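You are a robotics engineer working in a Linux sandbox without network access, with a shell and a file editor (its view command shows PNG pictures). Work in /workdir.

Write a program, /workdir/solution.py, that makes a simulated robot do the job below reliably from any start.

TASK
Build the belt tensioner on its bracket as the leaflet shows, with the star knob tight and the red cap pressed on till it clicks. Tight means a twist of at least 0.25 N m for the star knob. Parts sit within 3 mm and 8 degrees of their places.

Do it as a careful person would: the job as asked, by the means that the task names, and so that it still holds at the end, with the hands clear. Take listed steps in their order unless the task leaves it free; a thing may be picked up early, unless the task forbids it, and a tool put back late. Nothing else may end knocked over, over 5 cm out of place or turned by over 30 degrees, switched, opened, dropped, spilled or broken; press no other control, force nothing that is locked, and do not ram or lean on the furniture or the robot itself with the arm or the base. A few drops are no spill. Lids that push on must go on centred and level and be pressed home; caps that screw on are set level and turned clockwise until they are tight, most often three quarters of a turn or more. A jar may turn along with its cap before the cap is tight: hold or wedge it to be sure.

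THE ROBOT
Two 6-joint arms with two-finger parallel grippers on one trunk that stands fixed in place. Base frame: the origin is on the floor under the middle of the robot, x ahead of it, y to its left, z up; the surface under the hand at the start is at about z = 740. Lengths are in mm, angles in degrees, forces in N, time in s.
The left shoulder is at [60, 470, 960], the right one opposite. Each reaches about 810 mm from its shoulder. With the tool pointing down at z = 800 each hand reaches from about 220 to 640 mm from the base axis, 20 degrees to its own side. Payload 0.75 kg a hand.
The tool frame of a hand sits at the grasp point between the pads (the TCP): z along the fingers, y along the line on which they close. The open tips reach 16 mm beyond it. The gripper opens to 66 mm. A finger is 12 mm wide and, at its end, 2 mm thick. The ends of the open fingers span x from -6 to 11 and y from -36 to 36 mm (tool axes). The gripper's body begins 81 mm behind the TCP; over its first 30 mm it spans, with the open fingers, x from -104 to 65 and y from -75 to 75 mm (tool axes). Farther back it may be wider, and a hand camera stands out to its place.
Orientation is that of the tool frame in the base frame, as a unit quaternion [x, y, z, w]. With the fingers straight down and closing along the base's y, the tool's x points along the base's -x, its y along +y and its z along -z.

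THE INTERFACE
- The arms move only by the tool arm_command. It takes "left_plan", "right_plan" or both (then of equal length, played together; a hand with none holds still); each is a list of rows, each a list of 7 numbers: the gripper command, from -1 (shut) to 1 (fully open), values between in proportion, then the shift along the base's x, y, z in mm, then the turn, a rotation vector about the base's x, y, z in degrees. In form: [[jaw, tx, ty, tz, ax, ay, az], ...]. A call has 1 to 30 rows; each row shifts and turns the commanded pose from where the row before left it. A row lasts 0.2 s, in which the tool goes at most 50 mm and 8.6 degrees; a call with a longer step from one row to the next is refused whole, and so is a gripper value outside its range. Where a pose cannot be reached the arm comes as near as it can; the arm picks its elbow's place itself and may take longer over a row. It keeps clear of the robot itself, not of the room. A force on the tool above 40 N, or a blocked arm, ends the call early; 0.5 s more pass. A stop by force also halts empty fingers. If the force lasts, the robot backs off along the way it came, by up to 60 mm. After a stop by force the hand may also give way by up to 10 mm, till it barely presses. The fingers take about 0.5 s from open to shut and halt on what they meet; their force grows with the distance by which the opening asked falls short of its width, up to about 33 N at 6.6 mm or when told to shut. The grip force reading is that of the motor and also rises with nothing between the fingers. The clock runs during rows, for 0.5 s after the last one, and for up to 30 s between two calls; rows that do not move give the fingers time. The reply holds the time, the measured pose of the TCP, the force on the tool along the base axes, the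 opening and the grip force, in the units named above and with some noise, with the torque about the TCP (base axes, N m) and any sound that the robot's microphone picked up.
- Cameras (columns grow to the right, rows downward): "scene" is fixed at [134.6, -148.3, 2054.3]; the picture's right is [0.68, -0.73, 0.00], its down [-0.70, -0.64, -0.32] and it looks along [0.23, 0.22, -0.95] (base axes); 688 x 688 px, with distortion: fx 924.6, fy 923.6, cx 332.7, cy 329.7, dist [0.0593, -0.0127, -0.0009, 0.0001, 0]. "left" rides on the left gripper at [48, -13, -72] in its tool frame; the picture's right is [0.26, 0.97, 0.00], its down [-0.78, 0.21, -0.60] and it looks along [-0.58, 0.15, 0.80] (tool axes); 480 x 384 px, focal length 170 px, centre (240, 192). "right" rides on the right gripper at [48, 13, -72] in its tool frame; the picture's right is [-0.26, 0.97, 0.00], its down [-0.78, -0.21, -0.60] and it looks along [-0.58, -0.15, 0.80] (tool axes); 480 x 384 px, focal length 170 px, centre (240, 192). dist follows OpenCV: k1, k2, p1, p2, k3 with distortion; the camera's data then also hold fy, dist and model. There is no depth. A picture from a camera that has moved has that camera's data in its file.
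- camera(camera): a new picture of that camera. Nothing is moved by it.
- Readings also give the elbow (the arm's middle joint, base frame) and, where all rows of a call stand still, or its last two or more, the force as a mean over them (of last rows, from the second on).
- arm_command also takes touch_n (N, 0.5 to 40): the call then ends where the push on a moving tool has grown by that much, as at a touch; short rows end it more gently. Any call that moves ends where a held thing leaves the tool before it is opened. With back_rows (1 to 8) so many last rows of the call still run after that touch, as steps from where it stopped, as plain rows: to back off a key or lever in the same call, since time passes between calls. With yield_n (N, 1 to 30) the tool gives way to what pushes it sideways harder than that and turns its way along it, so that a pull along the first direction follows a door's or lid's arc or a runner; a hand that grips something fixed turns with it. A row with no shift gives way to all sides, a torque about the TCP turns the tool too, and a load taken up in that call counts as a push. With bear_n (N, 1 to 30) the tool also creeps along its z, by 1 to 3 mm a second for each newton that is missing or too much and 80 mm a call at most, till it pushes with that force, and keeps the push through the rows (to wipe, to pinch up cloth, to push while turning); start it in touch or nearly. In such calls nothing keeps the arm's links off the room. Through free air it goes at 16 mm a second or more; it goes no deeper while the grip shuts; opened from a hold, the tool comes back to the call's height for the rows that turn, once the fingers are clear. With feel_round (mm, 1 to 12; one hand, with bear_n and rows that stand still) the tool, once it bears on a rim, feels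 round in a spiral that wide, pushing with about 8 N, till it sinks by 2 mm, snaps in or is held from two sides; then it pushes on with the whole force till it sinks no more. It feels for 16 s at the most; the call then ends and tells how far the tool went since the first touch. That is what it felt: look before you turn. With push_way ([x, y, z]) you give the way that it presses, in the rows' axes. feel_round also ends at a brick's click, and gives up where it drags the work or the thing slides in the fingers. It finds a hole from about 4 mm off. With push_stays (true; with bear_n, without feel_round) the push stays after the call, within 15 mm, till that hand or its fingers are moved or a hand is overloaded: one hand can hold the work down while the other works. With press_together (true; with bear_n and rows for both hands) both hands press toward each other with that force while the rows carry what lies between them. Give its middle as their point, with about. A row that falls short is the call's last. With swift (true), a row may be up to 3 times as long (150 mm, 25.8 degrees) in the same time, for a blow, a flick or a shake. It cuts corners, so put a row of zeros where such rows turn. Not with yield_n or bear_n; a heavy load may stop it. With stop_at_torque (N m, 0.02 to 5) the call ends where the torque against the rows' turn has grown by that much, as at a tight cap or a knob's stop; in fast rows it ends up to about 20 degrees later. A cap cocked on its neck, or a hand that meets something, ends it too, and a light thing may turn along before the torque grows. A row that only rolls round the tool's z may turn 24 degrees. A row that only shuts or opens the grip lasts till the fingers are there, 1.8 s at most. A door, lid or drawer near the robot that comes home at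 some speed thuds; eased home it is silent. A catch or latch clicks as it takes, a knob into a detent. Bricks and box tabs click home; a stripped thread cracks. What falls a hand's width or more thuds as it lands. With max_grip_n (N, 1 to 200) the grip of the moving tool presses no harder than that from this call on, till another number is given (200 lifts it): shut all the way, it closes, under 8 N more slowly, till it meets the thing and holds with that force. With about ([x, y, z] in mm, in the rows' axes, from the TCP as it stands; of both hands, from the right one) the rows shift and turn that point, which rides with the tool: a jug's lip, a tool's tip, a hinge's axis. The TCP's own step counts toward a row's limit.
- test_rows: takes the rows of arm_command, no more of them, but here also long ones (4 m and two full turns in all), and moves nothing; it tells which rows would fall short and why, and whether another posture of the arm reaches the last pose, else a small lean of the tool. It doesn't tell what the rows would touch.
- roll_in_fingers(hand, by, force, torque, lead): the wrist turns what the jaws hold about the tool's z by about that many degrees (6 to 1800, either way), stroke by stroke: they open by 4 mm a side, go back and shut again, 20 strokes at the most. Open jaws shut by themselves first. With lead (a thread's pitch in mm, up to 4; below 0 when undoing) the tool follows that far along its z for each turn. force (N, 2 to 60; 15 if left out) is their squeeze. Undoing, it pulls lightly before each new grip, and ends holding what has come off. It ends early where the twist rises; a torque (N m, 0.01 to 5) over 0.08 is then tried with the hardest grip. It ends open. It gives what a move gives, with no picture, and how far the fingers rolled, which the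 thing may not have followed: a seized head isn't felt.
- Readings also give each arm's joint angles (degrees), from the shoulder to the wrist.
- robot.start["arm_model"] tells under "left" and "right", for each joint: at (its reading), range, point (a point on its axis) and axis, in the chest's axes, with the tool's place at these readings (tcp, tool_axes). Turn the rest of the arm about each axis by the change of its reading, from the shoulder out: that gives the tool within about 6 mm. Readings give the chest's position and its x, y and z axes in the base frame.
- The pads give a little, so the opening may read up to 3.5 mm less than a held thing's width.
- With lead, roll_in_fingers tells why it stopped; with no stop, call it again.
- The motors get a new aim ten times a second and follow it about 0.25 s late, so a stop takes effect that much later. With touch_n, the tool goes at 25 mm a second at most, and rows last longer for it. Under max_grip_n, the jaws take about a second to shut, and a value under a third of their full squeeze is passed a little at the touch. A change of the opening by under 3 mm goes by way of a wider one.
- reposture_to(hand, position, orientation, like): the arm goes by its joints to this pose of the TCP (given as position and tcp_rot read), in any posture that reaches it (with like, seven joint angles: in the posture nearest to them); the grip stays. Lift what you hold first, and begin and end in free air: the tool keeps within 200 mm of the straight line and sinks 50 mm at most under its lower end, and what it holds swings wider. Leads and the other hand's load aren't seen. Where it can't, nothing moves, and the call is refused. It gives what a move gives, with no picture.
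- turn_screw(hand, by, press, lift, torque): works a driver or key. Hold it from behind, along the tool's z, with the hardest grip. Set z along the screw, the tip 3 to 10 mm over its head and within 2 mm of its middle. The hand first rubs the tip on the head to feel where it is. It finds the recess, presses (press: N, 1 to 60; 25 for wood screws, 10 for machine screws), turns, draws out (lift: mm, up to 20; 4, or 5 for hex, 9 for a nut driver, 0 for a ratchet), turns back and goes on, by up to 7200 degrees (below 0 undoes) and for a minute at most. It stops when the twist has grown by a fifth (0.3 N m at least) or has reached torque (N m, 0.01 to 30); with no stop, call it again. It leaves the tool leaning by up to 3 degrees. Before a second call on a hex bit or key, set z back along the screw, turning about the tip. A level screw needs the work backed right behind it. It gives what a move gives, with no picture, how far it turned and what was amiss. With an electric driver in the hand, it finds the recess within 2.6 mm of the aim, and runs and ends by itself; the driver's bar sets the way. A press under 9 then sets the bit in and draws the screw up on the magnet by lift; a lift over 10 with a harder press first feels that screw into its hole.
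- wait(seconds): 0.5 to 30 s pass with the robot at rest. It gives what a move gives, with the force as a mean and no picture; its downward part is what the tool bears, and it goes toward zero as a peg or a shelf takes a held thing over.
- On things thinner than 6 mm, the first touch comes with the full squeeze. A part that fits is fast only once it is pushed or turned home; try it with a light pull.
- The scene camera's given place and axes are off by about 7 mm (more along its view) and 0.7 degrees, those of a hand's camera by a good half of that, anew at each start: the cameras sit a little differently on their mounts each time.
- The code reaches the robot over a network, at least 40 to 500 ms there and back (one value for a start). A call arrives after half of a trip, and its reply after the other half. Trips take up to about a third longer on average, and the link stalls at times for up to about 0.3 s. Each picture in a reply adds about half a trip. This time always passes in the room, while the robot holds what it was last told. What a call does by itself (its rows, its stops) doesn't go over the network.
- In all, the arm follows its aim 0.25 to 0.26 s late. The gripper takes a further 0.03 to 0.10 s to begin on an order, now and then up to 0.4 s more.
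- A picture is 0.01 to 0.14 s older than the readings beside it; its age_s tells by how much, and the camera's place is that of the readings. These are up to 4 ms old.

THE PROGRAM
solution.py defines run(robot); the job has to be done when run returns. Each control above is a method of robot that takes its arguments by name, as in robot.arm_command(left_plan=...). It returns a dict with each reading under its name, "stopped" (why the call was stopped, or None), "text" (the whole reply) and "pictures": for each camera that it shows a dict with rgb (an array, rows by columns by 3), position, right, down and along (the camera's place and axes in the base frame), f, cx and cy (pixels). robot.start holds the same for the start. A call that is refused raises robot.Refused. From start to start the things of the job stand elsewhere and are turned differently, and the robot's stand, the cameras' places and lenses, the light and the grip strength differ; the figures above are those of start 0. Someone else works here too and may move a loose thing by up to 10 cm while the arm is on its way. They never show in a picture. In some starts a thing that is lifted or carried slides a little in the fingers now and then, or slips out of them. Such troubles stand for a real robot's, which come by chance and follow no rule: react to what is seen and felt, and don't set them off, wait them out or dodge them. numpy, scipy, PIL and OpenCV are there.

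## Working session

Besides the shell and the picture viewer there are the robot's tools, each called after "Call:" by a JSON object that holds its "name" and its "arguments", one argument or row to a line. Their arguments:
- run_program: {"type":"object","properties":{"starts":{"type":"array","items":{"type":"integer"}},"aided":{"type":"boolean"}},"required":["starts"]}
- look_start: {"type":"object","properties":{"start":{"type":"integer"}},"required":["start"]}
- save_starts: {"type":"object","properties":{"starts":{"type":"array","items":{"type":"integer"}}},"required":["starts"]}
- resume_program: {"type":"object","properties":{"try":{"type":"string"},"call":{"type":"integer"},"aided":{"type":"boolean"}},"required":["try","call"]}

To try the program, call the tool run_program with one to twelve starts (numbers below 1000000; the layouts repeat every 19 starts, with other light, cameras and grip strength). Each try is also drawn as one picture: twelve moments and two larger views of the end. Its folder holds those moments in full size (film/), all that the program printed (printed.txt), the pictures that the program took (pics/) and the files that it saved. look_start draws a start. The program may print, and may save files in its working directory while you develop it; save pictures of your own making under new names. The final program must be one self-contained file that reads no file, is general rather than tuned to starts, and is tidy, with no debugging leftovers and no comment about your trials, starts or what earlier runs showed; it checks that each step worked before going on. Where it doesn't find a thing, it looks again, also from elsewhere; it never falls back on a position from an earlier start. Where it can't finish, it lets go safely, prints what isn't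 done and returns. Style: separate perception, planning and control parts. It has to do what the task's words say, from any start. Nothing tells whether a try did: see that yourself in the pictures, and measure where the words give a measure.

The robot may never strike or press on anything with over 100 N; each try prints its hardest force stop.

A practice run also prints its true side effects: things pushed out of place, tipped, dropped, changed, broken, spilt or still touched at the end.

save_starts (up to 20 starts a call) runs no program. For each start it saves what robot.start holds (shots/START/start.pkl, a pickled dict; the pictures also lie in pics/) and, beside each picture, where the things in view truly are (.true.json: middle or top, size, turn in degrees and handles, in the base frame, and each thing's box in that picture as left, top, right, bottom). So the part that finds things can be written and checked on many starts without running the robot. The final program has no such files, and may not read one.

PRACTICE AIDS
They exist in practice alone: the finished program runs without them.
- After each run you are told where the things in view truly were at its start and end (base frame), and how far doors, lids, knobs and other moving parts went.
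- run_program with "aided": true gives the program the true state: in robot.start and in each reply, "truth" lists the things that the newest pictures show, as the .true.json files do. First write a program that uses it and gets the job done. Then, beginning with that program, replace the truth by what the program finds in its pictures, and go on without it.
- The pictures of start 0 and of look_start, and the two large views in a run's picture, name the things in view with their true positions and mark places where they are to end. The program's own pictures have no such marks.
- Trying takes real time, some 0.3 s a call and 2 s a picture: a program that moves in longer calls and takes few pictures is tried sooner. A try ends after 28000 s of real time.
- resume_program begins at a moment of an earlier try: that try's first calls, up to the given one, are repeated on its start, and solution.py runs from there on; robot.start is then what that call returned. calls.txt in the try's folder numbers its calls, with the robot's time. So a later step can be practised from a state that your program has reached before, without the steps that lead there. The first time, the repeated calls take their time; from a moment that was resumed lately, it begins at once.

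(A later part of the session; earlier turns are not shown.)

```bash
cd /workdir && wc -l src/* && cat dev/build.py && cat src/00_header* src/10_geometry* src/20_things* src/30_robot*
```

```text
   21 src/00_header.py
   83 src/10_geometry.py
  130 src/20_things.py
   95 src/30_robot.py
  212 src/40_pictures.py
  253 src/45_edges.py
   88 src/50_calibration.py
  138 src/55_sight.py
  249 src/60_planning.py
  216 src/70_control.py
  120 src/80_scout.py
  130 src/85_carry.py
  284 src/90_job.py
 2019 total
"""build.py [--final] [--resume RUN CALL] [extra files]"""
import glob,sys,re,pickle,base64,zlib
def source(): return '\n\n'.join(open(f).read() for f in sorted(glob.glob('/workdir/src/*.py')))
if __name__=='__main__':
    s=source(); a=sys.argv[1:]; hook=open('/workdir/dev/hook.py').read()
    open('/workdir/dev/sol.py','w').write(s+'\n\n'+hook)
    if a[:1]==['--final']:
        s=''.join(l for l in s.splitlines(True) if not re.match(r'\s*(note|snapshot)\(',l))
    else:
        s+='\n\n'+hook
        if a[:1]==['--resume']:
            sys.path.insert(0,'/workdir/dev'); from util import folder; run=folder(a[1]); n=int(a[2]); a=a[3:]
            s+=f'\nFIRST_CALL = {n}\nSTATE = {base64.b64encode(zlib.compress(pickle.load(open(run+"/log.pkl","rb"))["snaps"][n]))!r}\n'
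        for extra in a: s+='\n\n'+open(extra).read()
    compile(s,'solution.py','exec'); open('/workdir/solution.py','w').write(s)
"""Builds the belt tensioner on its bracket, in the order of the leaflet.

Perception finds the parts by colour and measures them by fitting their edges. Each hand
calibrates its joints and its camera on the bracket and on its own fingers.
Planning chooses the hand, the lean of the tool and paths that clear everything on the bench.
Control moves the soft, sticky arms and keeps track of where they have really got to.
The job picks, aligns, seats and checks each part, tightens the knob and presses the cap home.
"""

import collections
import contextlib
import functools
import itertools
import math
import re
from dataclasses import dataclass, replace

import cv2
import numpy as np
from scipy import linalg, ndimage
from scipy.spatial.transform import Rotation
# =====================================================================================
# Geometry helpers (lengths in mm, angles in degrees, poses as 4 x 4 matrices)
# =====================================================================================

UP = np.array([0.0, 0.0, 1.0])


def turn(vector):
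    return Rotation.from_rotvec(vector, degrees=True).as_matrix()


def turn_vector(matrix):
    return Rotation.from_matrix(matrix[:3, :3]).as_rotvec(degrees=True)


def rot_y(angle):
    c, s = math.cos(math.radians(angle)), math.sin(math.radians(angle))
    return np.array([[c, 0.0, s], [0.0, 1.0, 0.0], [-s, 0.0, c]])


def rot_z(angle):
    c, s = math.cos(math.radians(angle)), math.sin(math.radians(angle))
    return np.array([[c, -s, 0.0], [s, c, 0.0], [0.0, 0.0, 1.0]])


def pose(position=(0, 0, 0), rotation=None):
    result = np.eye(4)
    result[:3, 3] = position
    if rotation is not None:
        result[:3, :3] = rotation
    return result


def inverse(frame):
    return pose(-frame[:3, :3].T @ frame[:3, 3], frame[:3, :3].T)


def apply(frame, points):
    return np.asarray(points, float) @ frame[:3, :3].T + frame[:3, 3]


def shifted(frame, shift):
    return pose(frame[:3, 3] + shift, frame[:3, :3])


def nudged(frame, step, pivot=None):
    """The frame shifted by step[:3] and turned by step[3:6] about the pivot, in outer axes."""
    pivot = frame[:3, 3] if pivot is None else pivot
    rotation = turn(step[3:6])
    return pose(pivot + step[:3] + rotation @ (frame[:3, 3] - pivot), rotation @ frame[:3, :3])


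def difference(frame, other):
    """The step that nudges other onto frame."""
    return np.r_[frame[:3, 3] - other[:3, 3], turn_vector(frame[:3, :3] @ other[:3, :3].T)]


def length(vector):
    return float(np.linalg.norm(vector))


def apart(point, other):
    """The distance between two points as seen from above."""
    return length(np.subtract(point[:2], other[:2]))


def heading(vector):
    return math.degrees(math.atan2(vector[1], vector[0]))


def wrapped(angle, period=360.0):
    return (angle + period / 2) % period - period / 2


def levelled(frame, z):
    """The frame set upright at the height z."""
    return pose((frame[0, 3], frame[1, 3], z), rot_z(heading(frame[:3, 0])))


def cheapest(options):
    """The choice from pairs of a cost and a choice, or None if there is none at a finite cost."""
    cost, choice = min(options, key=lambda option: option[0], default=(math.inf, None))
    return choice if cost < math.inf else None
# =====================================================================================
# The things of the job
# =====================================================================================

BENCH = 740.0
WORK_AREA = (190.0, 810.0, -620.0, 640.0)  # x from, x to, y from, y to
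LEAFLET_WIDTH, CARTON_WIDTH, CARTON_HEIGHT = 400.0, 150.0, 130.0

# The bracket's frame lies on the bench under the stud, square to the robot.
PLATE_X, PLATE_Y, PLATE_TOP = (-45.0, 45.0), (-130.0, 40.0), 10.0
STUD_TOP, PIN_TOP, COLLAR_TOP, AXLE_TOP = 43.8, 24.0, 15.5, 78.5
POST_RADIUS, THREAD_PITCH = 6.0, 1.25

# The tensioner arm's frame lies under its pivot hole, with x toward the axle.
ARM_X, ARM_THICKNESS, ARM_YAW = (-19.0, 108.0), 13.6, -90.0
PIN_AT, AXLE_AT = 42.0, 90.0


@dataclass(frozen=True)
class Handle:
    """Where the fingers take a part."""
    width: float
    floor: float  # how far the fingertips stay above the part's foot
    depth: float = 3.2  # how far up the fingers the middle of the grip lies
    at: float = 0.0  # its place along the part's x
    yaw_step: int = 12  # the turn from one way of taking it to the next
    toll: float = 0.0  # how much worse it is than the best handle
    play: float = 18.0  # how much wider the fingers open

    @property
    def opening(self):
        return min(FULL_GAP, self.width + self.play)

    def sparing(self):
        """The same hold with the very tips and with little play, for want of reach or of room."""
        return replace(self, floor=self.floor + 2.0, depth=1.0, play=10.0, toll=self.toll + 3.0,
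                       yaw_step=self.yaw_step // 3)


@dataclass(frozen=True)
class Kind:
    """A kind of part. Its frame lies in the middle of its foot."""
    name: str
    radius: float
    height: float
    handle: Handle
    round: bool = True


BUSH = Kind("flanged bush", 16.0, 19.0, Handle(19.0, 8.0))
ARM = Kind("tensioner arm", 17.0, ARM_THICKNESS, Handle(34.0, 0.0, 4.5, 54.0, 180), False)
WASHER = Kind("clamp washer", 17.0, 8.0, Handle(34.0, 0.0))
KNOB = Kind("star knob", 19.0, 23.0, Handle(36.0, 10.0, 5.0, 0.0, 30), False)
SPACER = Kind("axle spacer", 9.5, 10.0, Handle(19.0, 0.0))
BEARING = Kind("sealed bearing", 16.0, 10.0, Handle(32.0, 1.2))
IDLER = Kind("flanged idler", 28.0, 30.0, Handle(56.0, 17.5, 10.0))
CAP = Kind("retaining cap", 13.0, 15.0, Handle(26.0, 3.5))
BAR_HANDLES = [ARM.handle, replace(ARM.handle, at=38.0, toll=0.8), replace(ARM.handle, at=22.0, toll=2.0),
               replace(ARM.handle, at=8.0, toll=4.0)]
AXLE_HANDLE = Handle(2 * POST_RADIUS, 28.0, 7.0, AXLE_AT, toll=3.0)
KNOB_FALLEN = pose((0.0, 9.0, 7.5), turn((52.0, 0.0, 0.0)))  # resting on the rims of its hub and its star
KNOB_SPINS = (-15, 0, 15, 30)  # spread over one of its six lobes


@dataclass(frozen=True)
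class Step:
    """A part goes down a post; the heights are those of its foot over the bench."""
    kind: Kind
    entry: float
    seat: float
    fall: float = 0.0  # the last stretch, where the fingers cannot follow it

    @property
    def on_axle(self):
        return self.entry == AXLE_TOP


STEPS = (Step(BUSH, STUD_TOP, 10.0), Step(ARM, STUD_TOP, COLLAR_TOP), Step(WASHER, STUD_TOP, 29.5),
         Step(KNOB, STUD_TOP, 37.5), Step(SPACER, AXLE_TOP, 29.5), Step(BEARING, AXLE_TOP, 39.5),
         Step(IDLER, AXLE_TOP, 39.5), Step(BEARING, AXLE_TOP, 59.5, 9.0), Step(CAP, AXLE_TOP, 69.5))


@dataclass(eq=False)
class Part:
    kind: Kind
    frame: np.ndarray

    @property
    def position(self):
        return self.frame[:3, 3]

    @property
    def middle(self):
        return apply(self.frame, (self.kind.handle.at, 0.0, self.kind.height / 2))

    @property
    def axis(self):
        return self.frame[:3, 2]

    @property
    def upright(self):
        return self.axis[2] > 0.9

    def look_alikes(self):
        """The other ways in which the part may lie and still make much the same patch of colour."""
        if self.kind is ARM:
            return [Part(ARM, self.frame @ pose((sum(ARM_X), 0.0, 0.0), rot_z(180.0)))]
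        spot = np.r_[self.middle[:2], BENCH]
        return [Part(KNOB, pose(spot, rot_z(yaw)) @ KNOB_FALLEN) for yaw in range(0, 360, 15) if self.kind is KNOB]

    def cylinders(self):
        """Cylinders (x, y, radius, top) in the part's frame that together enclose it."""
        if self.kind is not ARM:
            return [(0.0, 0.0, self.kind.radius, self.kind.height)]
        bar = [(x, 0.0, 20.0, ARM_THICKNESS) for x in np.linspace(-6.0, 95.0, 6)]
        return bar + [(AXLE_AT, 0.0, POST_RADIUS, AXLE_TOP - COLLAR_TOP)]

    def hulls(self):
        """One set of points in the base frame for each of the enclosing cylinders."""
        return [apply(self.frame, cylinder_points(*cylinder)) for cylinder in self.cylinders()]


def cylinder_points(x, y, radius, top, count=12):
    angles = np.linspace(0.0, 2 * math.pi, count, endpoint=False)
    ring = np.c_[x + radius * np.cos(angles), y + radius * np.sin(angles), np.zeros(count)]
    return np.vstack([ring, ring + top * UP])


def hulls_of(parts):
    return [hull for part in parts for hull in part.hulls()]
# =====================================================================================
# The robot's build
# =====================================================================================

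UPPER_ARM, FOREARM, TOOL_LENGTH = np.array([59.55, 0.0, 300.0]), 300.0, 199.7
FULL_GAP, TIP_WIDTH = 66.0, 9.5
PINCH = np.array([2.6, 0.0, 15.4])  # where the fingertips meet, in the tool frame

# Sections through a finger: z, x from, x to, inner and outer face beyond half the gap.
FINGER = np.array([(15.5, -2.0, 7.5, 0.0, 2.5), (8.0, -5.0, 9.5, 0.7, 6.0),
                   (0.0, -8.0, 11.0, 1.5, 9.5), (-12.0, -12.0, 14.0, 2.6, 15.0),
                   (-26.0, -17.0, 17.0, 4.0, 22.0), (-42.0, -23.0, 21.0, 5.5, 30.0),
                   (-58.0, -28.0, 33.0, 5.0, 38.0), (-81.0, -28.0, 28.0, 0.0, 38.0)])
# Boxes (x, y and z spans) round the gripper's body, the hand camera and the block opposite.
HAND_BOXES = (((-38, 38), (-75, 75), (-110, -81)), ((38, 65), (-25, 25), (-90, -66)),
              ((-122, -60), (-25, 25), (-145, -100)))
PLATFORM_FRONT, PLATFORM_TOP = 160.0, 815.0  # the robot's own base
PLATFORM_BERTH = 26.0  # the arms refuse to come closer to it than this


def finger_sections(gap, side):
    """The corners of one finger's sections in the tool frame (sections x 4 x 3)."""
    return np.array([[(x, side * (gap / 2 + y), z) for x in (x0, x1) for y in (y0, y1)]
                     for z, x0, x1, y0, y1 in FINGER])


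def box_points(spans, step=16.0):
    return np.array(list(itertools.product(
        *(np.linspace(low, high, int((high - low) / step) + 2) for low, high in spans[:2]), spans[2])))


BODY_POINTS = np.vstack([box_points(box) for box in HAND_BOXES])


@functools.lru_cache(maxsize=32)
def finger_points(*gaps):
    return np.vstack([finger_sections(gap, side).reshape(-1, 3) for gap in gaps for side in (-1, 1)])


def hand_points(gap):
    return np.vstack([BODY_POINTS, finger_points(gap)])


def finger_hulls(tool, gap):
    return [apply(tool, np.vstack(pair)) for side in (-1, 1)
            for pair in zip(finger_sections(gap, side), finger_sections(gap, side)[1:])]


def tool_at(point, lean, yaw, depth=0.0):
    """The tool's pose with its fingers level on both sides of a point, which lies that deep in them.

    The camera is on the side that yaw points to; a positive lean brings it over the point.
    """
    axes = rot_z(yaw) @ rot_y(180.0 - lean) @ rot_z(180.0)
    return pose(point - axes @ (PINCH - depth * UP), axes)


class Linkage:
    """The nominal kinematics of one arm; the left arm mirrors the right one."""

    def __init__(self, shoulder):
        self.shoulder = np.asarray(shoulder, float)
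        self.mirror = -1.0 if shoulder[1] > 0 else 1.0
        self.mount = pose((48.0, 12.8 * self.mirror, -72.3),
                          rot_z(14.85 * self.mirror) @ rot_y(-36.65) @ rot_z(90.0))

    def tool(self, joints):
        waist = rot_z(self.mirror * joints[0])
        forearm = waist @ rot_y(joints[1] + joints[2])
        axes = forearm @ rot_z(self.mirror * joints[3]) @ rot_y(joints[4]) @ rot_z(self.mirror * joints[5])
        elbow = self.shoulder + waist @ rot_y(joints[1]) @ UPPER_ARM
        return pose(elbow + FOREARM * forearm[:, 2] + TOOL_LENGTH * axes[:, 2], axes)

    def rates(self, joints):
        """How the tool shifts (in base axes) and turns (in its own) for a degree of each joint."""
        tool = self.tool(joints)
        rates = np.array([difference(self.tool(joints + step), tool) for step in 0.1 * np.eye(6)]).T / 0.1
        return np.vstack([rates[:3], tool[:3, :3].T @ rates[3:]])

    def joints(self, tool):
        """The elbow-up joint angles for a tool pose, or None where it is out of reach."""
        wrist = tool[:3, 3] - TOOL_LENGTH * tool[:3, 2] - self.shoulder
        upper = math.hypot(UPPER_ARM[0], UPPER_ARM[2])
        cosine = (wrist @ wrist - upper ** 2 - FOREARM ** 2) / (2 * upper * FOREARM)
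        if abs(cosine) > 1:
            return None
        bend, crank = math.acos(cosine), math.atan2(UPPER_ARM[0], UPPER_ARM[2])
        shoulder = math.degrees(math.atan2(math.hypot(wrist[0], wrist[1]), wrist[2]) - crank
                                - math.atan2(FOREARM * math.sin(bend), upper + FOREARM * cosine))
        elbow = math.degrees(bend + crank)
        rest = (rot_z(heading(wrist)) @ rot_y(shoulder + elbow)).T @ tool[:3, :3]
        return np.array([self.mirror * heading(wrist), shoulder, elbow,
                         self.mirror * heading(rest[:, 2]),
                         math.degrees(math.acos(max(-1.0, min(1.0, rest[2, 2])))),
                         self.mirror * heading((-rest[2, 0], rest[2, 1]))])
```

```bash
cd /workdir && cat src/40_pictures* src/45_edges* src/50_calibration*
```

```text
# =====================================================================================
# Perception: cameras, and finding things by colour
# =====================================================================================

LIGHT, GREEN, RED, BLUE, GOLD, WHITE = range(6)
CHANNELS = np.array([(0.299, 0.587, 0.114), (-0.5, 1.0, -0.5), (1.0, -1.0, 0.0),
                     (-1.0, 0.0, 0.9), (1.0, 0.0, -0.6), (1.0, 0.0, 0.0)], np.float32)
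BENCH_COLOUR = np.array([125.0, 160.0, 130.0], np.float32)
KNOB_BODY = np.vstack([cylinder_points(0.0, 0.0, 18.5, 10.0, 24) + 12 * UP, cylinder_points(0.0, 0.0, 9.0, 12.0)])
# What may show of each kind of part in its colour: white walls are often too shaded, and the knob may have fallen over.
COLOURED_BODIES = {
    **{kind: [cylinder_points(0.0, 0.0, kind.radius, kind.height, 24)[first:] for first in (0, 24)]
       for kind in (WASHER, IDLER)},
    CAP: [cylinder_points(0.0, 0.0, CAP.radius, CAP.height, 24)],
    SPACER: [cylinder_points(0.0, 0.0, 8.5, SPACER.height)],
    BUSH: [np.vstack([cylinder_points(0.0, 0.0, 16.0, 5.5, 24), cylinder_points(0.0, 0.0, 9.5, BUSH.height)])],
    KNOB: [KNOB_BODY, apply(KNOB_FALLEN, KNOB_BODY)],
    BEARING: [cylinder_points(0.0, 0.0, 13.0, 0.0, 24) + BEARING.height * UP],
    ARM: [np.array(list(itertools.product(ARM_X, (-17.0, 17.0), (0.0, ARM_THICKNESS))))]}


@dataclass
class Camera:
    frame: np.ndarray
    focal: np.ndarray
    centre: np.ndarray
    distortion: np.ndarray = None

    @classmethod
    def of(cls, shot):
        axes = Rotation.from_matrix(np.array([shot["right"], shot["down"], shot["along"]]).T)
        return cls(pose(shot["position"], axes.as_matrix()),
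                   np.array([shot["f"], shot.get("fy", shot["f"])]),
                   np.array([shot["cx"], shot["cy"]]) - 0.5, shot.get("dist"))

    @property
    def eye(self):
        return self.frame[:3, 3]

    def depth(self, points):
        return (points - self.eye) @ self.frame[:3, 2]

    def project(self, points):
        local = (points - self.eye) @ self.frame[:3, :3]
        flat = local[..., :2] / np.maximum(local[..., 2:], 1.0)
        if self.distortion is not None:
            square = np.minimum((flat ** 2).sum(-1, keepdims=True), 1.5)
            flat = flat * (1 + self.distortion[0] * square + self.distortion[1] * square ** 2)
        return flat * self.focal + self.centre

    def slide(self, points, z):
        """The points moved along their lines of sight to the height z."""
        return self.eye + (points - self.eye) * (z - self.eye[2]) / (points[..., 2:] - self.eye[2])


class Picture:
    def __init__(self, shot):
        self.rgb = np.asarray(shot["rgb"], np.float32)
        self.channels = [np.ascontiguousarray(self.rgb @ weights) for weights in CHANNELS]
        self.size = np.array(self.rgb.shape[1::-1])
        self.camera = Camera.of(shot)

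    def cover(self, hulls, margin):
        """The mask of the pixels that convex sets of points hide, widened by a margin."""
        mask = np.zeros(self.rgb.shape[:2], np.uint8)
        for points in hulls:
            points = points[self.camera.depth(points) > 5.0]
            if len(points) > 2:
                corners = np.clip(self.camera.project(points), -4000, 4000).round().astype(np.int32)
                cv2.fillConvexPoly(mask, cv2.convexHull(corners), 1)
        return cv2.dilate(mask, disc(margin)) > 0


def disc(radius):
    return cv2.getStructuringElement(cv2.MORPH_ELLIPSE, (2 * radius + 1, 2 * radius + 1))


@dataclass
class Patch:
    """A patch of one colour on the bench."""
    centre: np.ndarray
    sides: tuple
    yaw: float
    area: float
    cells: tuple
    on_bench: float  # the share of its surroundings that is bare bench or bracket


class PlanView:
    """A picture laid flat on the bench and sorted into the colours of the parts."""
    CELL, LEVEL = 1.25, BENCH + PLATE_TOP

    def __init__(self, picture, hidden, area=WORK_AREA):
        self.camera, self.corner = picture.camera, np.array([area[0], area[2]])
        x, y = np.meshgrid(np.arange(area[0], area[1], self.CELL),
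                           np.arange(area[2], area[3], self.CELL), indexing="ij")
        self.points = np.dstack([x, y, np.full_like(x, self.LEVEL)])
        pixels = self.camera.project(self.points).astype(np.float32)
        rgb = cv2.GaussianBlur(cv2.remap(picture.rgb, pixels, None, cv2.INTER_LINEAR), (0, 0), 0.6)
        self.seen = cv2.remap((~hidden).astype(np.uint8), pixels, None, cv2.INTER_NEAREST) > 0
        sample = rgb[self.seen][::7]
        greenish = sample[(sample @ CHANNELS[GREEN] > 0.1 * sample[:, 1]) & (sample[:, 1] > 95)]
        gains = BENCH_COLOUR / np.median(greenish if len(greenish) else [BENCH_COLOUR], axis=0)
        brightest = 255 * gains.min()
        rgb = np.minimum(rgb * gains, brightest)
        red, green, blue = cv2.split(rgb)
        self.light = rgb @ CHANNELS[LIGHT]
        self.red = self.seen & (red > 1.13 * green + 5) & (green - blue < 0.2 * red) & (red > 80)
        self.gold = (self.seen & (green - blue > np.where(green < brightest, 0.24, 0.14) * red)
                     & (red > 0.97 * green) & (red > 70))
        self.blue = self.seen & (blue > 1.6 * red) & (blue > 1.15 * green) & (blue > 70)
        self.green = self.seen & (green > 1.08 * red + 5) & (green > 1.05 * blue + 5) & (green > 55)
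        self.dark = self.seen & (rgb.max(-1) < 108) & ~(self.red | self.gold | self.blue | self.green)
        self.grey = self.seen & ~(self.red | self.gold | self.blue | self.dark | self.green)
        self.white = self.grey & (self.light > min(180.0, 0.88 * brightest))
        self.ground = self.green.copy()

    def patches(self, mask, smallest, largest, opening=0, rim=9):
        mask = ndimage.binary_fill_holes(cv2.morphologyEx(mask.astype(np.uint8), cv2.MORPH_CLOSE, disc(1)))
        labels, _ = ndimage.label(cv2.morphologyEx(mask.astype(np.uint8), cv2.MORPH_OPEN, disc(opening)))
        for number, box in enumerate(ndimage.find_objects(labels), 1):
            inside = np.pad(labels[box] == number, rim).astype(np.uint8)
            area = inside.sum() * self.CELL ** 2
            if not smallest <= area <= largest:
                continue
            round_it = cv2.dilate(inside, disc(rim)) > cv2.dilate(inside, disc(5))
            ground = np.pad(self.ground, rim)[tuple(slice(span.start, span.stop + 2 * rim) for span in box)]
            cells = np.argwhere(inside) + (box[0].start - rim, box[1].start - rim)
            centre, (first, second), yaw = cv2.minAreaRect(cells.astype(np.float32))
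            yield Patch(np.r_[self.corner + self.CELL * np.array(centre), self.LEVEL],
                        tuple(self.CELL * (side + 1) for side in sorted((first, second))),
                        yaw if first > second else yaw + 90.0, area, tuple(cells.T), ground[round_it].mean())

    def bracket(self):
        """The bracket's frame, or None."""
        for patch in self.patches(self.grey, 12000, 20000, opening=25):
            if abs(patch.sides[0] - 91) < 9 and abs(patch.sides[1] - 172) < 12 and patch.on_bench > 0.4:
                return pose((patch.centre[0], patch.centre[1] - np.mean(PLATE_Y), BENCH))
        return None

    def backdrop(self):
        """Upright cylinders (x, y, radius, top) that fill the leaflet's stand and the carton beside it."""
        posts = []
        for mask, width, height in (self.white, LEAFLET_WIDTH, 10.0), (self.gold, CARTON_WIDTH, CARTON_HEIGHT):
            for patch in self.patches(mask, 8 * width, math.inf, opening=4):
                hull = cv2.convexHull(self.points[patch.cells][:, :2].astype("f"))
                corners = cv2.approxPolyDP(hull, 3.0, True)[:, 0].astype(float)
                left, right = max(zip(corners, np.roll(corners, -1, 0)), key=lambda ends: ends[0][1] - ends[1][1])
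                seen = apart(left, right)
                if seen < width / 3 or left[0] < np.mean(WORK_AREA[:2]):
                    continue
                foot = pose(np.r_[right, BENCH], rot_z(heading(left - right) - 90.0))
                if self.bareness(apply(foot, (0.0, -30.0, 0.0))) < self.bareness(apply(foot, (0.0, seen + 30, 0.0))):
                    foot = foot @ pose((0.0, min(0.0, seen - width), 0.0))
                for back, along in itertools.product((10, 30, 50, 75), np.linspace(10, max(seen, width) - 10, 20)):
                    posts.append((*apply(foot, (back, along, 0.0))[:2], 15.0, BENCH + height + 2.5 * back))
        return posts

    def bareness(self, point):
        """The share of the bench round a point that is seen to be empty."""
        near = np.linalg.norm(self.points[..., :2] - point[:2], axis=-1) < 28.0
        return self.green[near].sum() / max(1, near.sum())

    def parts(self, bracket):
        """The loose parts in view, those that stand out most clearly first."""
        x, y, _ = np.moveaxis(self.points - bracket[:3, 3], -1, 0)
        plate = (abs(x) < PLATE_X[1] + 3) & (y > PLATE_Y[0] - 3) & (y < PLATE_Y[1] + 3)
        self.ground = self.green | (plate & self.grey)
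        white = self.white
        if (plate & self.grey).any():
            white = white & ~(plate & (self.light < 1.15 * np.median(self.light[plate & self.grey])))
        found = [(ARM, patch) for patch in self.patches(self.blue, 2500, 12000)]
        found += [(BUSH, patch) for patch in self.patches(self.gold, 350, 2500)]
        for patch in self.patches(self.red, 150, 1800):
            core = np.linalg.norm(self.points[patch.cells] - patch.centre, axis=1) < 6.0
            found.append((CAP if core.any() and self.red[patch.cells][core].mean() > 0.8 else BEARING, patch))
        for patch in self.patches(self.dark, 100, 3500, opening=3):
            found.append((KNOB if patch.sides[0] > 24 and patch.sides[1] > 32 else SPACER, patch))
        for mask in white, self.grey & ~plate:
            for patch in self.patches(mask, 500, 9000, opening=6):
                if (self.red | self.gold)[patch.cells].mean() < 0.05 or patch.sides[0] > 46:
                    found.append((IDLER if patch.sides[0] > 46 else WASHER, patch))
        found.sort(key=lambda entry: -entry[1].on_bench)
        parts = [self._part(kind, patch, BENCH + PLATE_TOP * (plate[patch.cells].mean() > 0.6))
                 for kind, patch in found if patch.on_bench > (0.62 if kind is SPACER else 0.45)]
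        parts = [part for part in parts if part]
        by_size = sorted(parts, key=lambda part: -part.kind.radius)
        return [part for part in parts if all(apart(part.middle, other.position) > other.kind.radius
                                              for other in by_size[:by_size.index(part)])]

    def _rectangle(self, frame, points):
        """The middle and the sides of the patch that a body would make."""
        centre, sides, _ = cv2.minAreaRect(self.camera.slide(apply(frame, points), self.LEVEL)[:, :2].astype("f"))
        return np.r_[centre, self.LEVEL], np.sort(sides)

    def _openness(self, hole):
        near = np.linalg.norm(self.points - hole, axis=-1) < 9.5
        return (self.dark | self.green)[near].sum() - self.light[near].sum() / 100

    def _part(self, kind, patch, z):
        """The part that would make a patch; None if the size is wrong."""
        ways = []
        for yaw, points in itertools.product((0,) if kind.round else (0, 180), COLOURED_BODIES[kind]):
            frame = pose(np.r_[patch.centre[:2], z], rot_z(patch.yaw + yaw))
            for _ in range(3):
                centre, sides = self._rectangle(frame, points)
                frame = shifted(frame, patch.centre - centre)
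            excess = (patch.sides - sides) / (6.0 + np.array([0.08, 0.16]) * sides)
            hole = self.camera.slide(frame[:3, 3] + kind.height * UP, self.LEVEL)
            ways.append((-self._openness(hole) if kind is ARM else 0, abs(excess - 0.2).max(), frame))
        _, misfit, frame = min(ways, key=lambda way: way[:2])
        return Part(kind, frame) if misfit < 1.0 else None
# =====================================================================================
# Perception: measuring things by their edges
#
# An edge sample is a row of ten numbers: a point, the way the edge runs, the way its
# colour channel rises across it, and that channel.
# =====================================================================================

EDGE_NOISE = 0.5  # pixels, for one sample
FAINTEST_EDGE = np.array([7.0, 2.5, 5.0, 5.0, 5.0, 5.0])  # grey levels per pixel, by channel


def line_edge(start, end, rising, channel, count):
    start, span = np.array(start, float), np.subtract(end, start)
    shares = (np.arange(count)[:, None] + 0.5) / count
    return np.c_[start + span * shares, np.tile(np.r_[span / length(span), rising, channel], (count, 1))]


def ring_edge(centre, radius, rising, channel, count, lobes=0.0):
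    """A level ring, perhaps with six lobes; rising is +1 where the channel rises outward."""
    angles = np.linspace(0.0, 2 * math.pi, count, endpoint=False)[:, None]
    spokes = np.hstack([np.cos(angles), np.sin(angles), 0 * angles])
    radii = radius + lobes * np.cos(6 * angles)
    along = np.cross(UP, spokes) - spokes * 6 * lobes * np.sin(6 * angles) / radii
    return np.c_[centre + radii * spokes, along, rising * np.cross(along, UP), np.full(count, channel)]


def facing(edges, eye):
    """Which samples of an anticlockwise upper rim have their wall turned toward the eye."""
    return ((eye - edges[:, :3]) * np.cross(edges[:, 3:6], UP)).sum(1) > 0


def outline(rim, bottom, eye):
    """The silhouette of an upright prism, given its upper rim."""
    edges = rim.copy()
    edges[facing(rim, eye), 2] = bottom
    return edges


def beside_post(edges, eye, x, y, radius, top):
    """The samples that an upright post does not hide."""
    start, sight = edges[:, :2] - (x, y), eye - edges[:, :3]
    nearest = -(start * sight[:, :2]).sum(1) / ((sight[:, :2] ** 2).sum(1) + 1e-9)
    share = np.clip(nearest, 0.0, np.maximum(0.0, (top - edges[:, 2]) / sight[:, 2]))
    return edges[np.linalg.norm(start + share[:, None] * sight[:, :2], axis=1) > radius + 1.0]


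def box_rim(xs, ys, z, rising, channel, step=4.0, margin=1.5):
    corners = np.array([(xs[0], ys[0], z), (xs[1], ys[0], z), (xs[1], ys[1], z), (xs[0], ys[1], z)])
    sides = []
    for start, end in zip(corners, np.roll(corners, -1, axis=0)):
        along = (end - start) / length(end - start)
        sides.append(line_edge(start + margin * along, end - margin * along, rising * np.cross(along, UP),
                               channel, max(4, round(length(end - start) / step))))
    return np.vstack(sides)


def bracket_edges(eye):
    plate = box_rim(PLATE_X, PLATE_Y, PLATE_TOP - 1.4, 1, GREEN, margin=5.0)
    label = box_rim((-40.7, -29.35), (-77.2, -12.85), PLATE_TOP + 0.2, -1, LIGHT, step=3.2)
    bolts = [ring_edge((x, y, 12.9), 4.76, -1, LIGHT, 18) for x in (-34.05, 34.05) for y in (-119.05, 29.05)]
    collar = ring_edge((0.0, -PIN_AT, COLLAR_TOP), 6.8, -1, LIGHT, 24)
    stud = ring_edge((0.0, 0.0, STUD_TOP), 2.9, -1, LIGHT, 12)
    return np.vstack([plate[~facing(plate, eye)], label, collar, stud] + bolts)


def bush_edges(eye):
    flange = ring_edge(5.5 * UP, BUSH.radius, -1, GOLD, 48)
    sleeve = ring_edge(BUSH.height * UP, 8.9, -1, GOLD, 36)
    return np.vstack([beside_post(flange, eye, 0.0, 0.0, 9.5, BUSH.height), sleeve[facing(sleeve, eye)],
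                      ring_edge(BUSH.height * UP, 6.0, 1, LIGHT, 28)])


def arm_edges(eye):
    bar = outline(box_rim(ARM_X, (-17.05, 17.05), ARM_THICKNESS, -1, BLUE, step=2.5), 0.0, eye)
    holes = [ring_edge((0.0, 0.0, ARM_THICKNESS), 10.25, 1, LIGHT, 28),
             ring_edge((PIN_AT, 0.0, ARM_THICKNESS), 3.35, 1, LIGHT, 10)]
    return np.vstack([beside_post(np.vstack([bar] + holes), eye, AXLE_AT, 0.0, POST_RADIUS, 63.0),
                      ring_edge((AXLE_AT, 0.0, 62.2), 4.5, -1, LIGHT, 20)])


def washer_edges(eye):
    return np.vstack([ring_edge(WASHER.height * UP, 16.3, -1, WHITE, 48),
                      ring_edge(WASHER.height * UP, 4.58, 1, LIGHT, 24)])


def knob_outline(eye):
    return outline(ring_edge(21.0 * UP, 17.6, 1, LIGHT, 72, lobes=1.85), 12.0, eye)


def knob_edges(eye):
    return np.vstack([knob_outline(eye), ring_edge(KNOB.height * UP, 4.1, 1, LIGHT, 18)])


def spacer_outline(eye):
    return outline(ring_edge(SPACER.height * UP, SPACER.radius, 1, LIGHT, 40), 0.0, eye)


def spacer_edges(eye):
    return np.vstack([spacer_outline(eye), ring_edge(SPACER.height * UP, 6.4, 1, LIGHT, 24)])


def see_through(radius, top, eye):
    """The bright opening of a dark part's bore, once the part is off the bench."""
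    edges = ring_edge(top * UP, radius, -1, LIGHT, 24)
    edges[~facing(edges, eye), 2] = 0.0
    sight = eye - edges[:, :3]
    crossing = edges[:, :3] + sight * (top - 2 * edges[:, 2:3]) / sight[:, 2:]
    return edges[np.linalg.norm(crossing[:, :2], axis=1) < radius]


def lifted_knob_edges(eye):
    return np.vstack([knob_outline(eye), see_through(4.1, KNOB.height, eye)])


def lifted_spacer_edges(eye):
    return np.vstack([spacer_outline(eye), see_through(6.4, SPACER.height, eye)])


def bearing_edges(eye):
    return np.vstack([ring_edge(10.0 * UP, 15.6, -1, WHITE, 36), ring_edge(10.6 * UP, 13.0, -1, RED, 36),
                      ring_edge(10.6 * UP, 9.0, 1, RED, 28), ring_edge(10.0 * UP, 6.35, 1, LIGHT, 24)])


def idler_edges(eye):
    return np.vstack([ring_edge(IDLER.height * UP, IDLER.radius, -1, WHITE, 64),
                      ring_edge(IDLER.height * UP, 16.3, 1, LIGHT, 48)])


def cap_edges(eye):
    return outline(ring_edge(14.0 * UP, 12.7, -1, RED, 56), 0.0, eye)


def lifted_cap_edges(eye):
    return ring_edge(14.5 * UP, 12.3, -1, RED, 56)


EDGES_OF = {BUSH: bush_edges, ARM: arm_edges, WASHER: washer_edges, KNOB: knob_edges,
            SPACER: spacer_edges, BEARING: bearing_edges, IDLER: idler_edges, CAP: cap_edges}
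LIFTED_EDGES_OF = {**EDGES_OF, KNOB: lifted_knob_edges, SPACER: lifted_spacer_edges, CAP: lifted_cap_edges}
MOUNTED_EDGES_OF = {**EDGES_OF, KNOB: knob_outline, SPACER: spacer_outline}


class Trace:
    """Edge samples as a camera would show them."""

    def __init__(self, picture, camera, edges, hidden=None):
        pixels = camera.project(edges[:, :3])
        shown = (camera.depth(edges[:, :3]) > 10.0) & ((pixels > 4) & (pixels < picture.size - 5)).all(1)
        if hidden is not None:
            columns, rows = pixels[shown].round().astype(int).T
            shown[shown] = ~hidden[rows, columns]
        self.picture, self.points, self.pixels = picture, edges[shown, :3], pixels[shown]
        self.channels = edges[shown, 9].astype(int)
        along, rising = (camera.project(self.points + 0.1 * edges[shown, first:first + 3]) - self.pixels
                         for first in (3, 6))
        self.along = along / (np.linalg.norm(along, axis=1, keepdims=True) + 1e-9)
        normals = self.along[:, ::-1] * (1, -1)
        self.normals = normals * np.sign((normals * rising).sum(1, keepdims=True))

    def search(self, reach):
        """How far along its normal the picture shows each sample, and whether it does."""
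        steps = np.arange(-reach - 2, reach + 2.01, 0.5)
        profiles = np.zeros((len(self.pixels), len(steps)))
        for channel, aside in itertools.product(np.unique(self.channels), (-1, 0, 1)):
            chosen = self.channels == channel
            places = (self.pixels + aside * self.along)[chosen, None] + steps[:, None] * self.normals[chosen, None]
            profiles[chosen] += cv2.remap(self.picture.channels[channel], places.astype(np.float32), None,
                                          cv2.INTER_CUBIC, borderMode=cv2.BORDER_REPLICATE) / 3
        slopes = (profiles[:, 4:] - profiles[:, :-4] + profiles[:, 3:-1] - profiles[:, 1:-3]) / 3
        before, middle, after, steps = slopes[:, :-2], slopes[:, 1:-1], slopes[:, 2:], steps[3:-3]
        merit = np.where((middle >= before) & (middle > after), middle * np.exp(-0.5 * (steps / reach) ** 2), 0)
        best = np.arange(len(merit)), merit.argmax(1)
        bend = np.minimum(before[best] - 2 * middle[best] + after[best], -1e-6)
        return (steps[best[1]] + 0.25 * (before[best] - after[best]) / bend,
                (merit[best] > 0) & (middle[best] > FAINTEST_EDGE[self.channels]))

    def best_shift(self, slopes, span):
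        """The merit and the size of the shift within the span that matches the picture best."""
        merit = np.zeros((2 * span + 1, 2 * span + 1), np.float32)
        for (column, row), normal, channel in zip(self.pixels.round().astype(int), self.normals, self.channels):
            window = slopes[channel][row:row + 2 * span + 1, column:column + 2 * span + 1]
            merit += np.maximum(0.0, window @ normal) ** 2
        return merit.max(), np.array(np.unravel_index(merit.argmax(), merit.shape))[::-1] - span


class EdgeFit:
    """Finds the unknowns at which a model's edges lie on those of a picture.

    model(eye) gives the edge samples; view(unknowns) gives the camera in the model's frame.
    Beforehand the unknowns are zero, with the given covariance.
    """

    def __init__(self, picture, hidden, model, view, covariance):
        self.picture, self.hidden, self.model, self.view = picture, hidden, model, view
        self.prior = self.covariance = covariance
        self.unknowns = np.zeros(len(covariance))
        self.shown = self.matched = 0

    @property
    def support(self):
        """The share of the samples in view that the picture bears out."""
        return self.matched / max(self.shown, 1)

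    def _trace(self, unknowns, hidden):
        camera = self.view(unknowns)
        return Trace(self.picture, camera, self.model(camera.eye), hidden)

    def _jacobian(self, unknowns, points):
        here = self.view(unknowns).project(points)
        return np.dstack([(self.view(unknowns + step).project(points) - here) / 1e-3
                          for step in 1e-3 * np.eye(len(unknowns))])

    def sweep(self, span, trials=None):
        """Sets the unknowns roughly, by sliding each trial across the picture."""
        trials = [self.unknowns] if trials is None else trials
        traces = [self._trace(trial, None) for trial in trials]
        slopes = {}
        for channel in set(np.concatenate([trace.channels for trace in traces])):
            slope = np.dstack(np.gradient(cv2.GaussianBlur(self.picture.channels[channel], (0, 0), 1.5))[::-1])
            slope /= np.linalg.norm(slope, axis=2, keepdims=True) + 0.8 * FAINTEST_EDGE[channel]
            slopes[channel] = np.pad(slope * ~self.hidden[..., None], ((span, span), (span, span), (0, 0)))
        shifts = [trace.best_shift(slopes, span) for trace in traces]
        best = int(np.argmax([merit for merit, _ in shifts]))
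        if shifts[best][0] > 0:
            jacobian = self._jacobian(trials[best], traces[best].points).reshape(-1, len(self.unknowns))
            wanted = np.tile(shifts[best][1], len(traces[best].points))
            self.unknowns = trials[best] + np.linalg.solve(
                jacobian.T @ jacobian + np.linalg.inv(self.prior), jacobian.T @ wanted)
        return self

    def refine(self, reaches=(5, 3, 2, 2)):
        """Robust least squares on the edges found within ever smaller reaches."""
        count = len(self.unknowns)
        information = np.eye(count + 1) / 0.3 ** 2  # the last unknown: how far glare moves all edges
        information[:count, :count] = np.linalg.inv(self.prior)
        for reach in reaches:
            trace = self._trace(self.unknowns, self.hidden)
            self.shown, self.matched = len(trace.points), 0
            if self.shown < 6:
                break
            offsets, found = trace.search(reach)
            offsets = offsets[found]
            jacobian = np.einsum("ij,ijk->ik", trace.normals, self._jacobian(self.unknowns, trace.points))
            jacobian = np.c_[jacobian[found], np.ones(len(offsets))]
            misses = offsets
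            for _ in range(5):
                weighted = jacobian.T / (1 + (misses / (0.25 * reach)) ** 2) / EDGE_NOISE ** 2
                covariance = np.linalg.inv(weighted @ jacobian + information)
                step = covariance @ (weighted @ offsets - information[:, :count] @ self.unknowns)
                misses = offsets - jacobian @ step
            self.unknowns, self.covariance = self.unknowns + step[:count], covariance[:count, :count]
            self.matched = int((abs(misses) < 0.8).sum())
        return self
# =====================================================================================
# Perception: where a hand and its camera really are
# =====================================================================================


def gravity_loads(joints):
    """How much of its greatest load by gravity each joint bears."""
    upper, fore, hand = np.sin(np.radians([joints[1] + 11.0, joints[1] + joints[2],
                                           joints[1] + joints[2] + joints[4]]))
    return np.array([0.0, 0.55 * upper + 0.35 * fore + 0.1 * hand, 0.8 * fore + 0.2 * hand, 0.0, hand, 0.0])


class Calibration:
    """The errors of one arm's readings and of its camera, learnt from pictures."""
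    OFFSET, SAG, MOUNT, LENS, BASE, STRAY = (slice(0, 6), slice(6, 12), slice(12, 18), slice(18, 21),
                                             slice(21, 24), slice(24, 30))
    SPREAD = np.r_[[0.7, 0.7, 0.8, 3.0, 1.2, 3.0], [0.4] * 6, [3.0, 3.0, 7.0], [0.35] * 3, [1.5, 0.5, 0.5],
                   [20.0, 20.0, 1.0], [0.2] * 3, [0.07] * 3]

    def __init__(self, linkage, camera):
        self.linkage, self.lens = linkage, camera
        self.errors = np.zeros(len(self.SPREAD))
        self.covariance = np.diag(self.SPREAD ** 2)

    def _bent(self, joints, errors):
        return joints + errors[self.OFFSET] + errors[self.SAG] * gravity_loads(joints)

    def tool(self, joints, errors=None):
        """The true pose of the tool at the given readings."""
        errors = self.errors if errors is None else errors
        tool = self.linkage.tool(self._bent(joints, errors))
        return nudged(shifted(tool, errors[self.BASE]), errors[self.STRAY])

    def joints(self, tool):
        """The readings at which the tool truly has the given pose, or None."""
        bent = self.linkage.joints(shifted(nudged(tool, -self.errors[self.STRAY]), -self.errors[self.BASE]))
        if bent is None:
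            return None
        joints = bent - self.errors[self.OFFSET]
        return wrapped(joints - self.errors[self.SAG] * gravity_loads(joints))

    def camera(self, tool, errors=None):
        """The hand's camera, with the tool at the given pose."""
        errors = self.errors if errors is None else errors
        lens = errors[self.LENS]
        return Camera(tool @ self.linkage.mount @ nudged(np.eye(4), errors[self.MOUNT]),
                      self.lens.focal + lens[0], self.lens.centre + lens[1:])

    def _adopt(self, fit, support, matched):
        if fit.support < support or fit.matched < matched:
            return False
        self.errors, self.covariance = self.errors + fit.unknowns, fit.covariance
        return True

    def learn_from_fingers(self, picture, gap):
        def model(eye):
            edges = []
            for side in (-1, 1):
                y = side * gap / 2
                edges.append(line_edge((8.03, y + side * 3.46, 13.0), (13.62, y + side * 14.91, -14.0),
                                       (1, 0, 0), LIGHT, 16))
                if side * (y - eye[1]) > 3.0:
                    edges.append(line_edge((-2.76, y + side * 0.19, 14.0), (-16.06, y + side * 3.76, -24.0),
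                                           (0, -side, 0), LIGHT, 16))
                    edges.append(line_edge((-1.5, y + side * 0.07, 15.37), (5.5, y - side * 0.24, 15.37),
                                           (0, -side, 0), LIGHT, 6))
            return np.vstack(edges)

        fit = EdgeFit(picture, picture.cover([], 0), model,
                      lambda step: self.camera(np.eye(4), self.errors + step), self.covariance)
        return self._adopt(fit.sweep(16).refine((10, 8, 5, 3, 2, 2)), 0.8, 30)

    def learn_from_bracket(self, picture, hidden, joints, bracket, span):
        self.errors[self.STRAY] = 0.0
        self.covariance[self.STRAY] = self.covariance[:, self.STRAY] = 0.0
        self.covariance[self.STRAY, self.STRAY] = np.diag(self.SPREAD[self.STRAY] ** 2)

        def view(step):
            errors = self.errors + step
            return self.camera(inverse(bracket) @ self.tool(joints, errors), errors)

        fit = EdgeFit(picture, hidden, bracket_edges, view, self.covariance)
        if self.covariance[self.BASE, self.BASE].max() > 12.0 ** 2:
            shoulder, roll = np.eye(len(self.errors))[[1, 5]]
            fit.sweep(55, [a * shoulder + b * roll for a in (-1.2, 0, 1.2) for b in range(-9, 10, 3)])
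        else:
            fit.sweep(span)
        return self._adopt(fit.refine((7, 5, 4, 3, 2, 2)), 0.8, 30)
```

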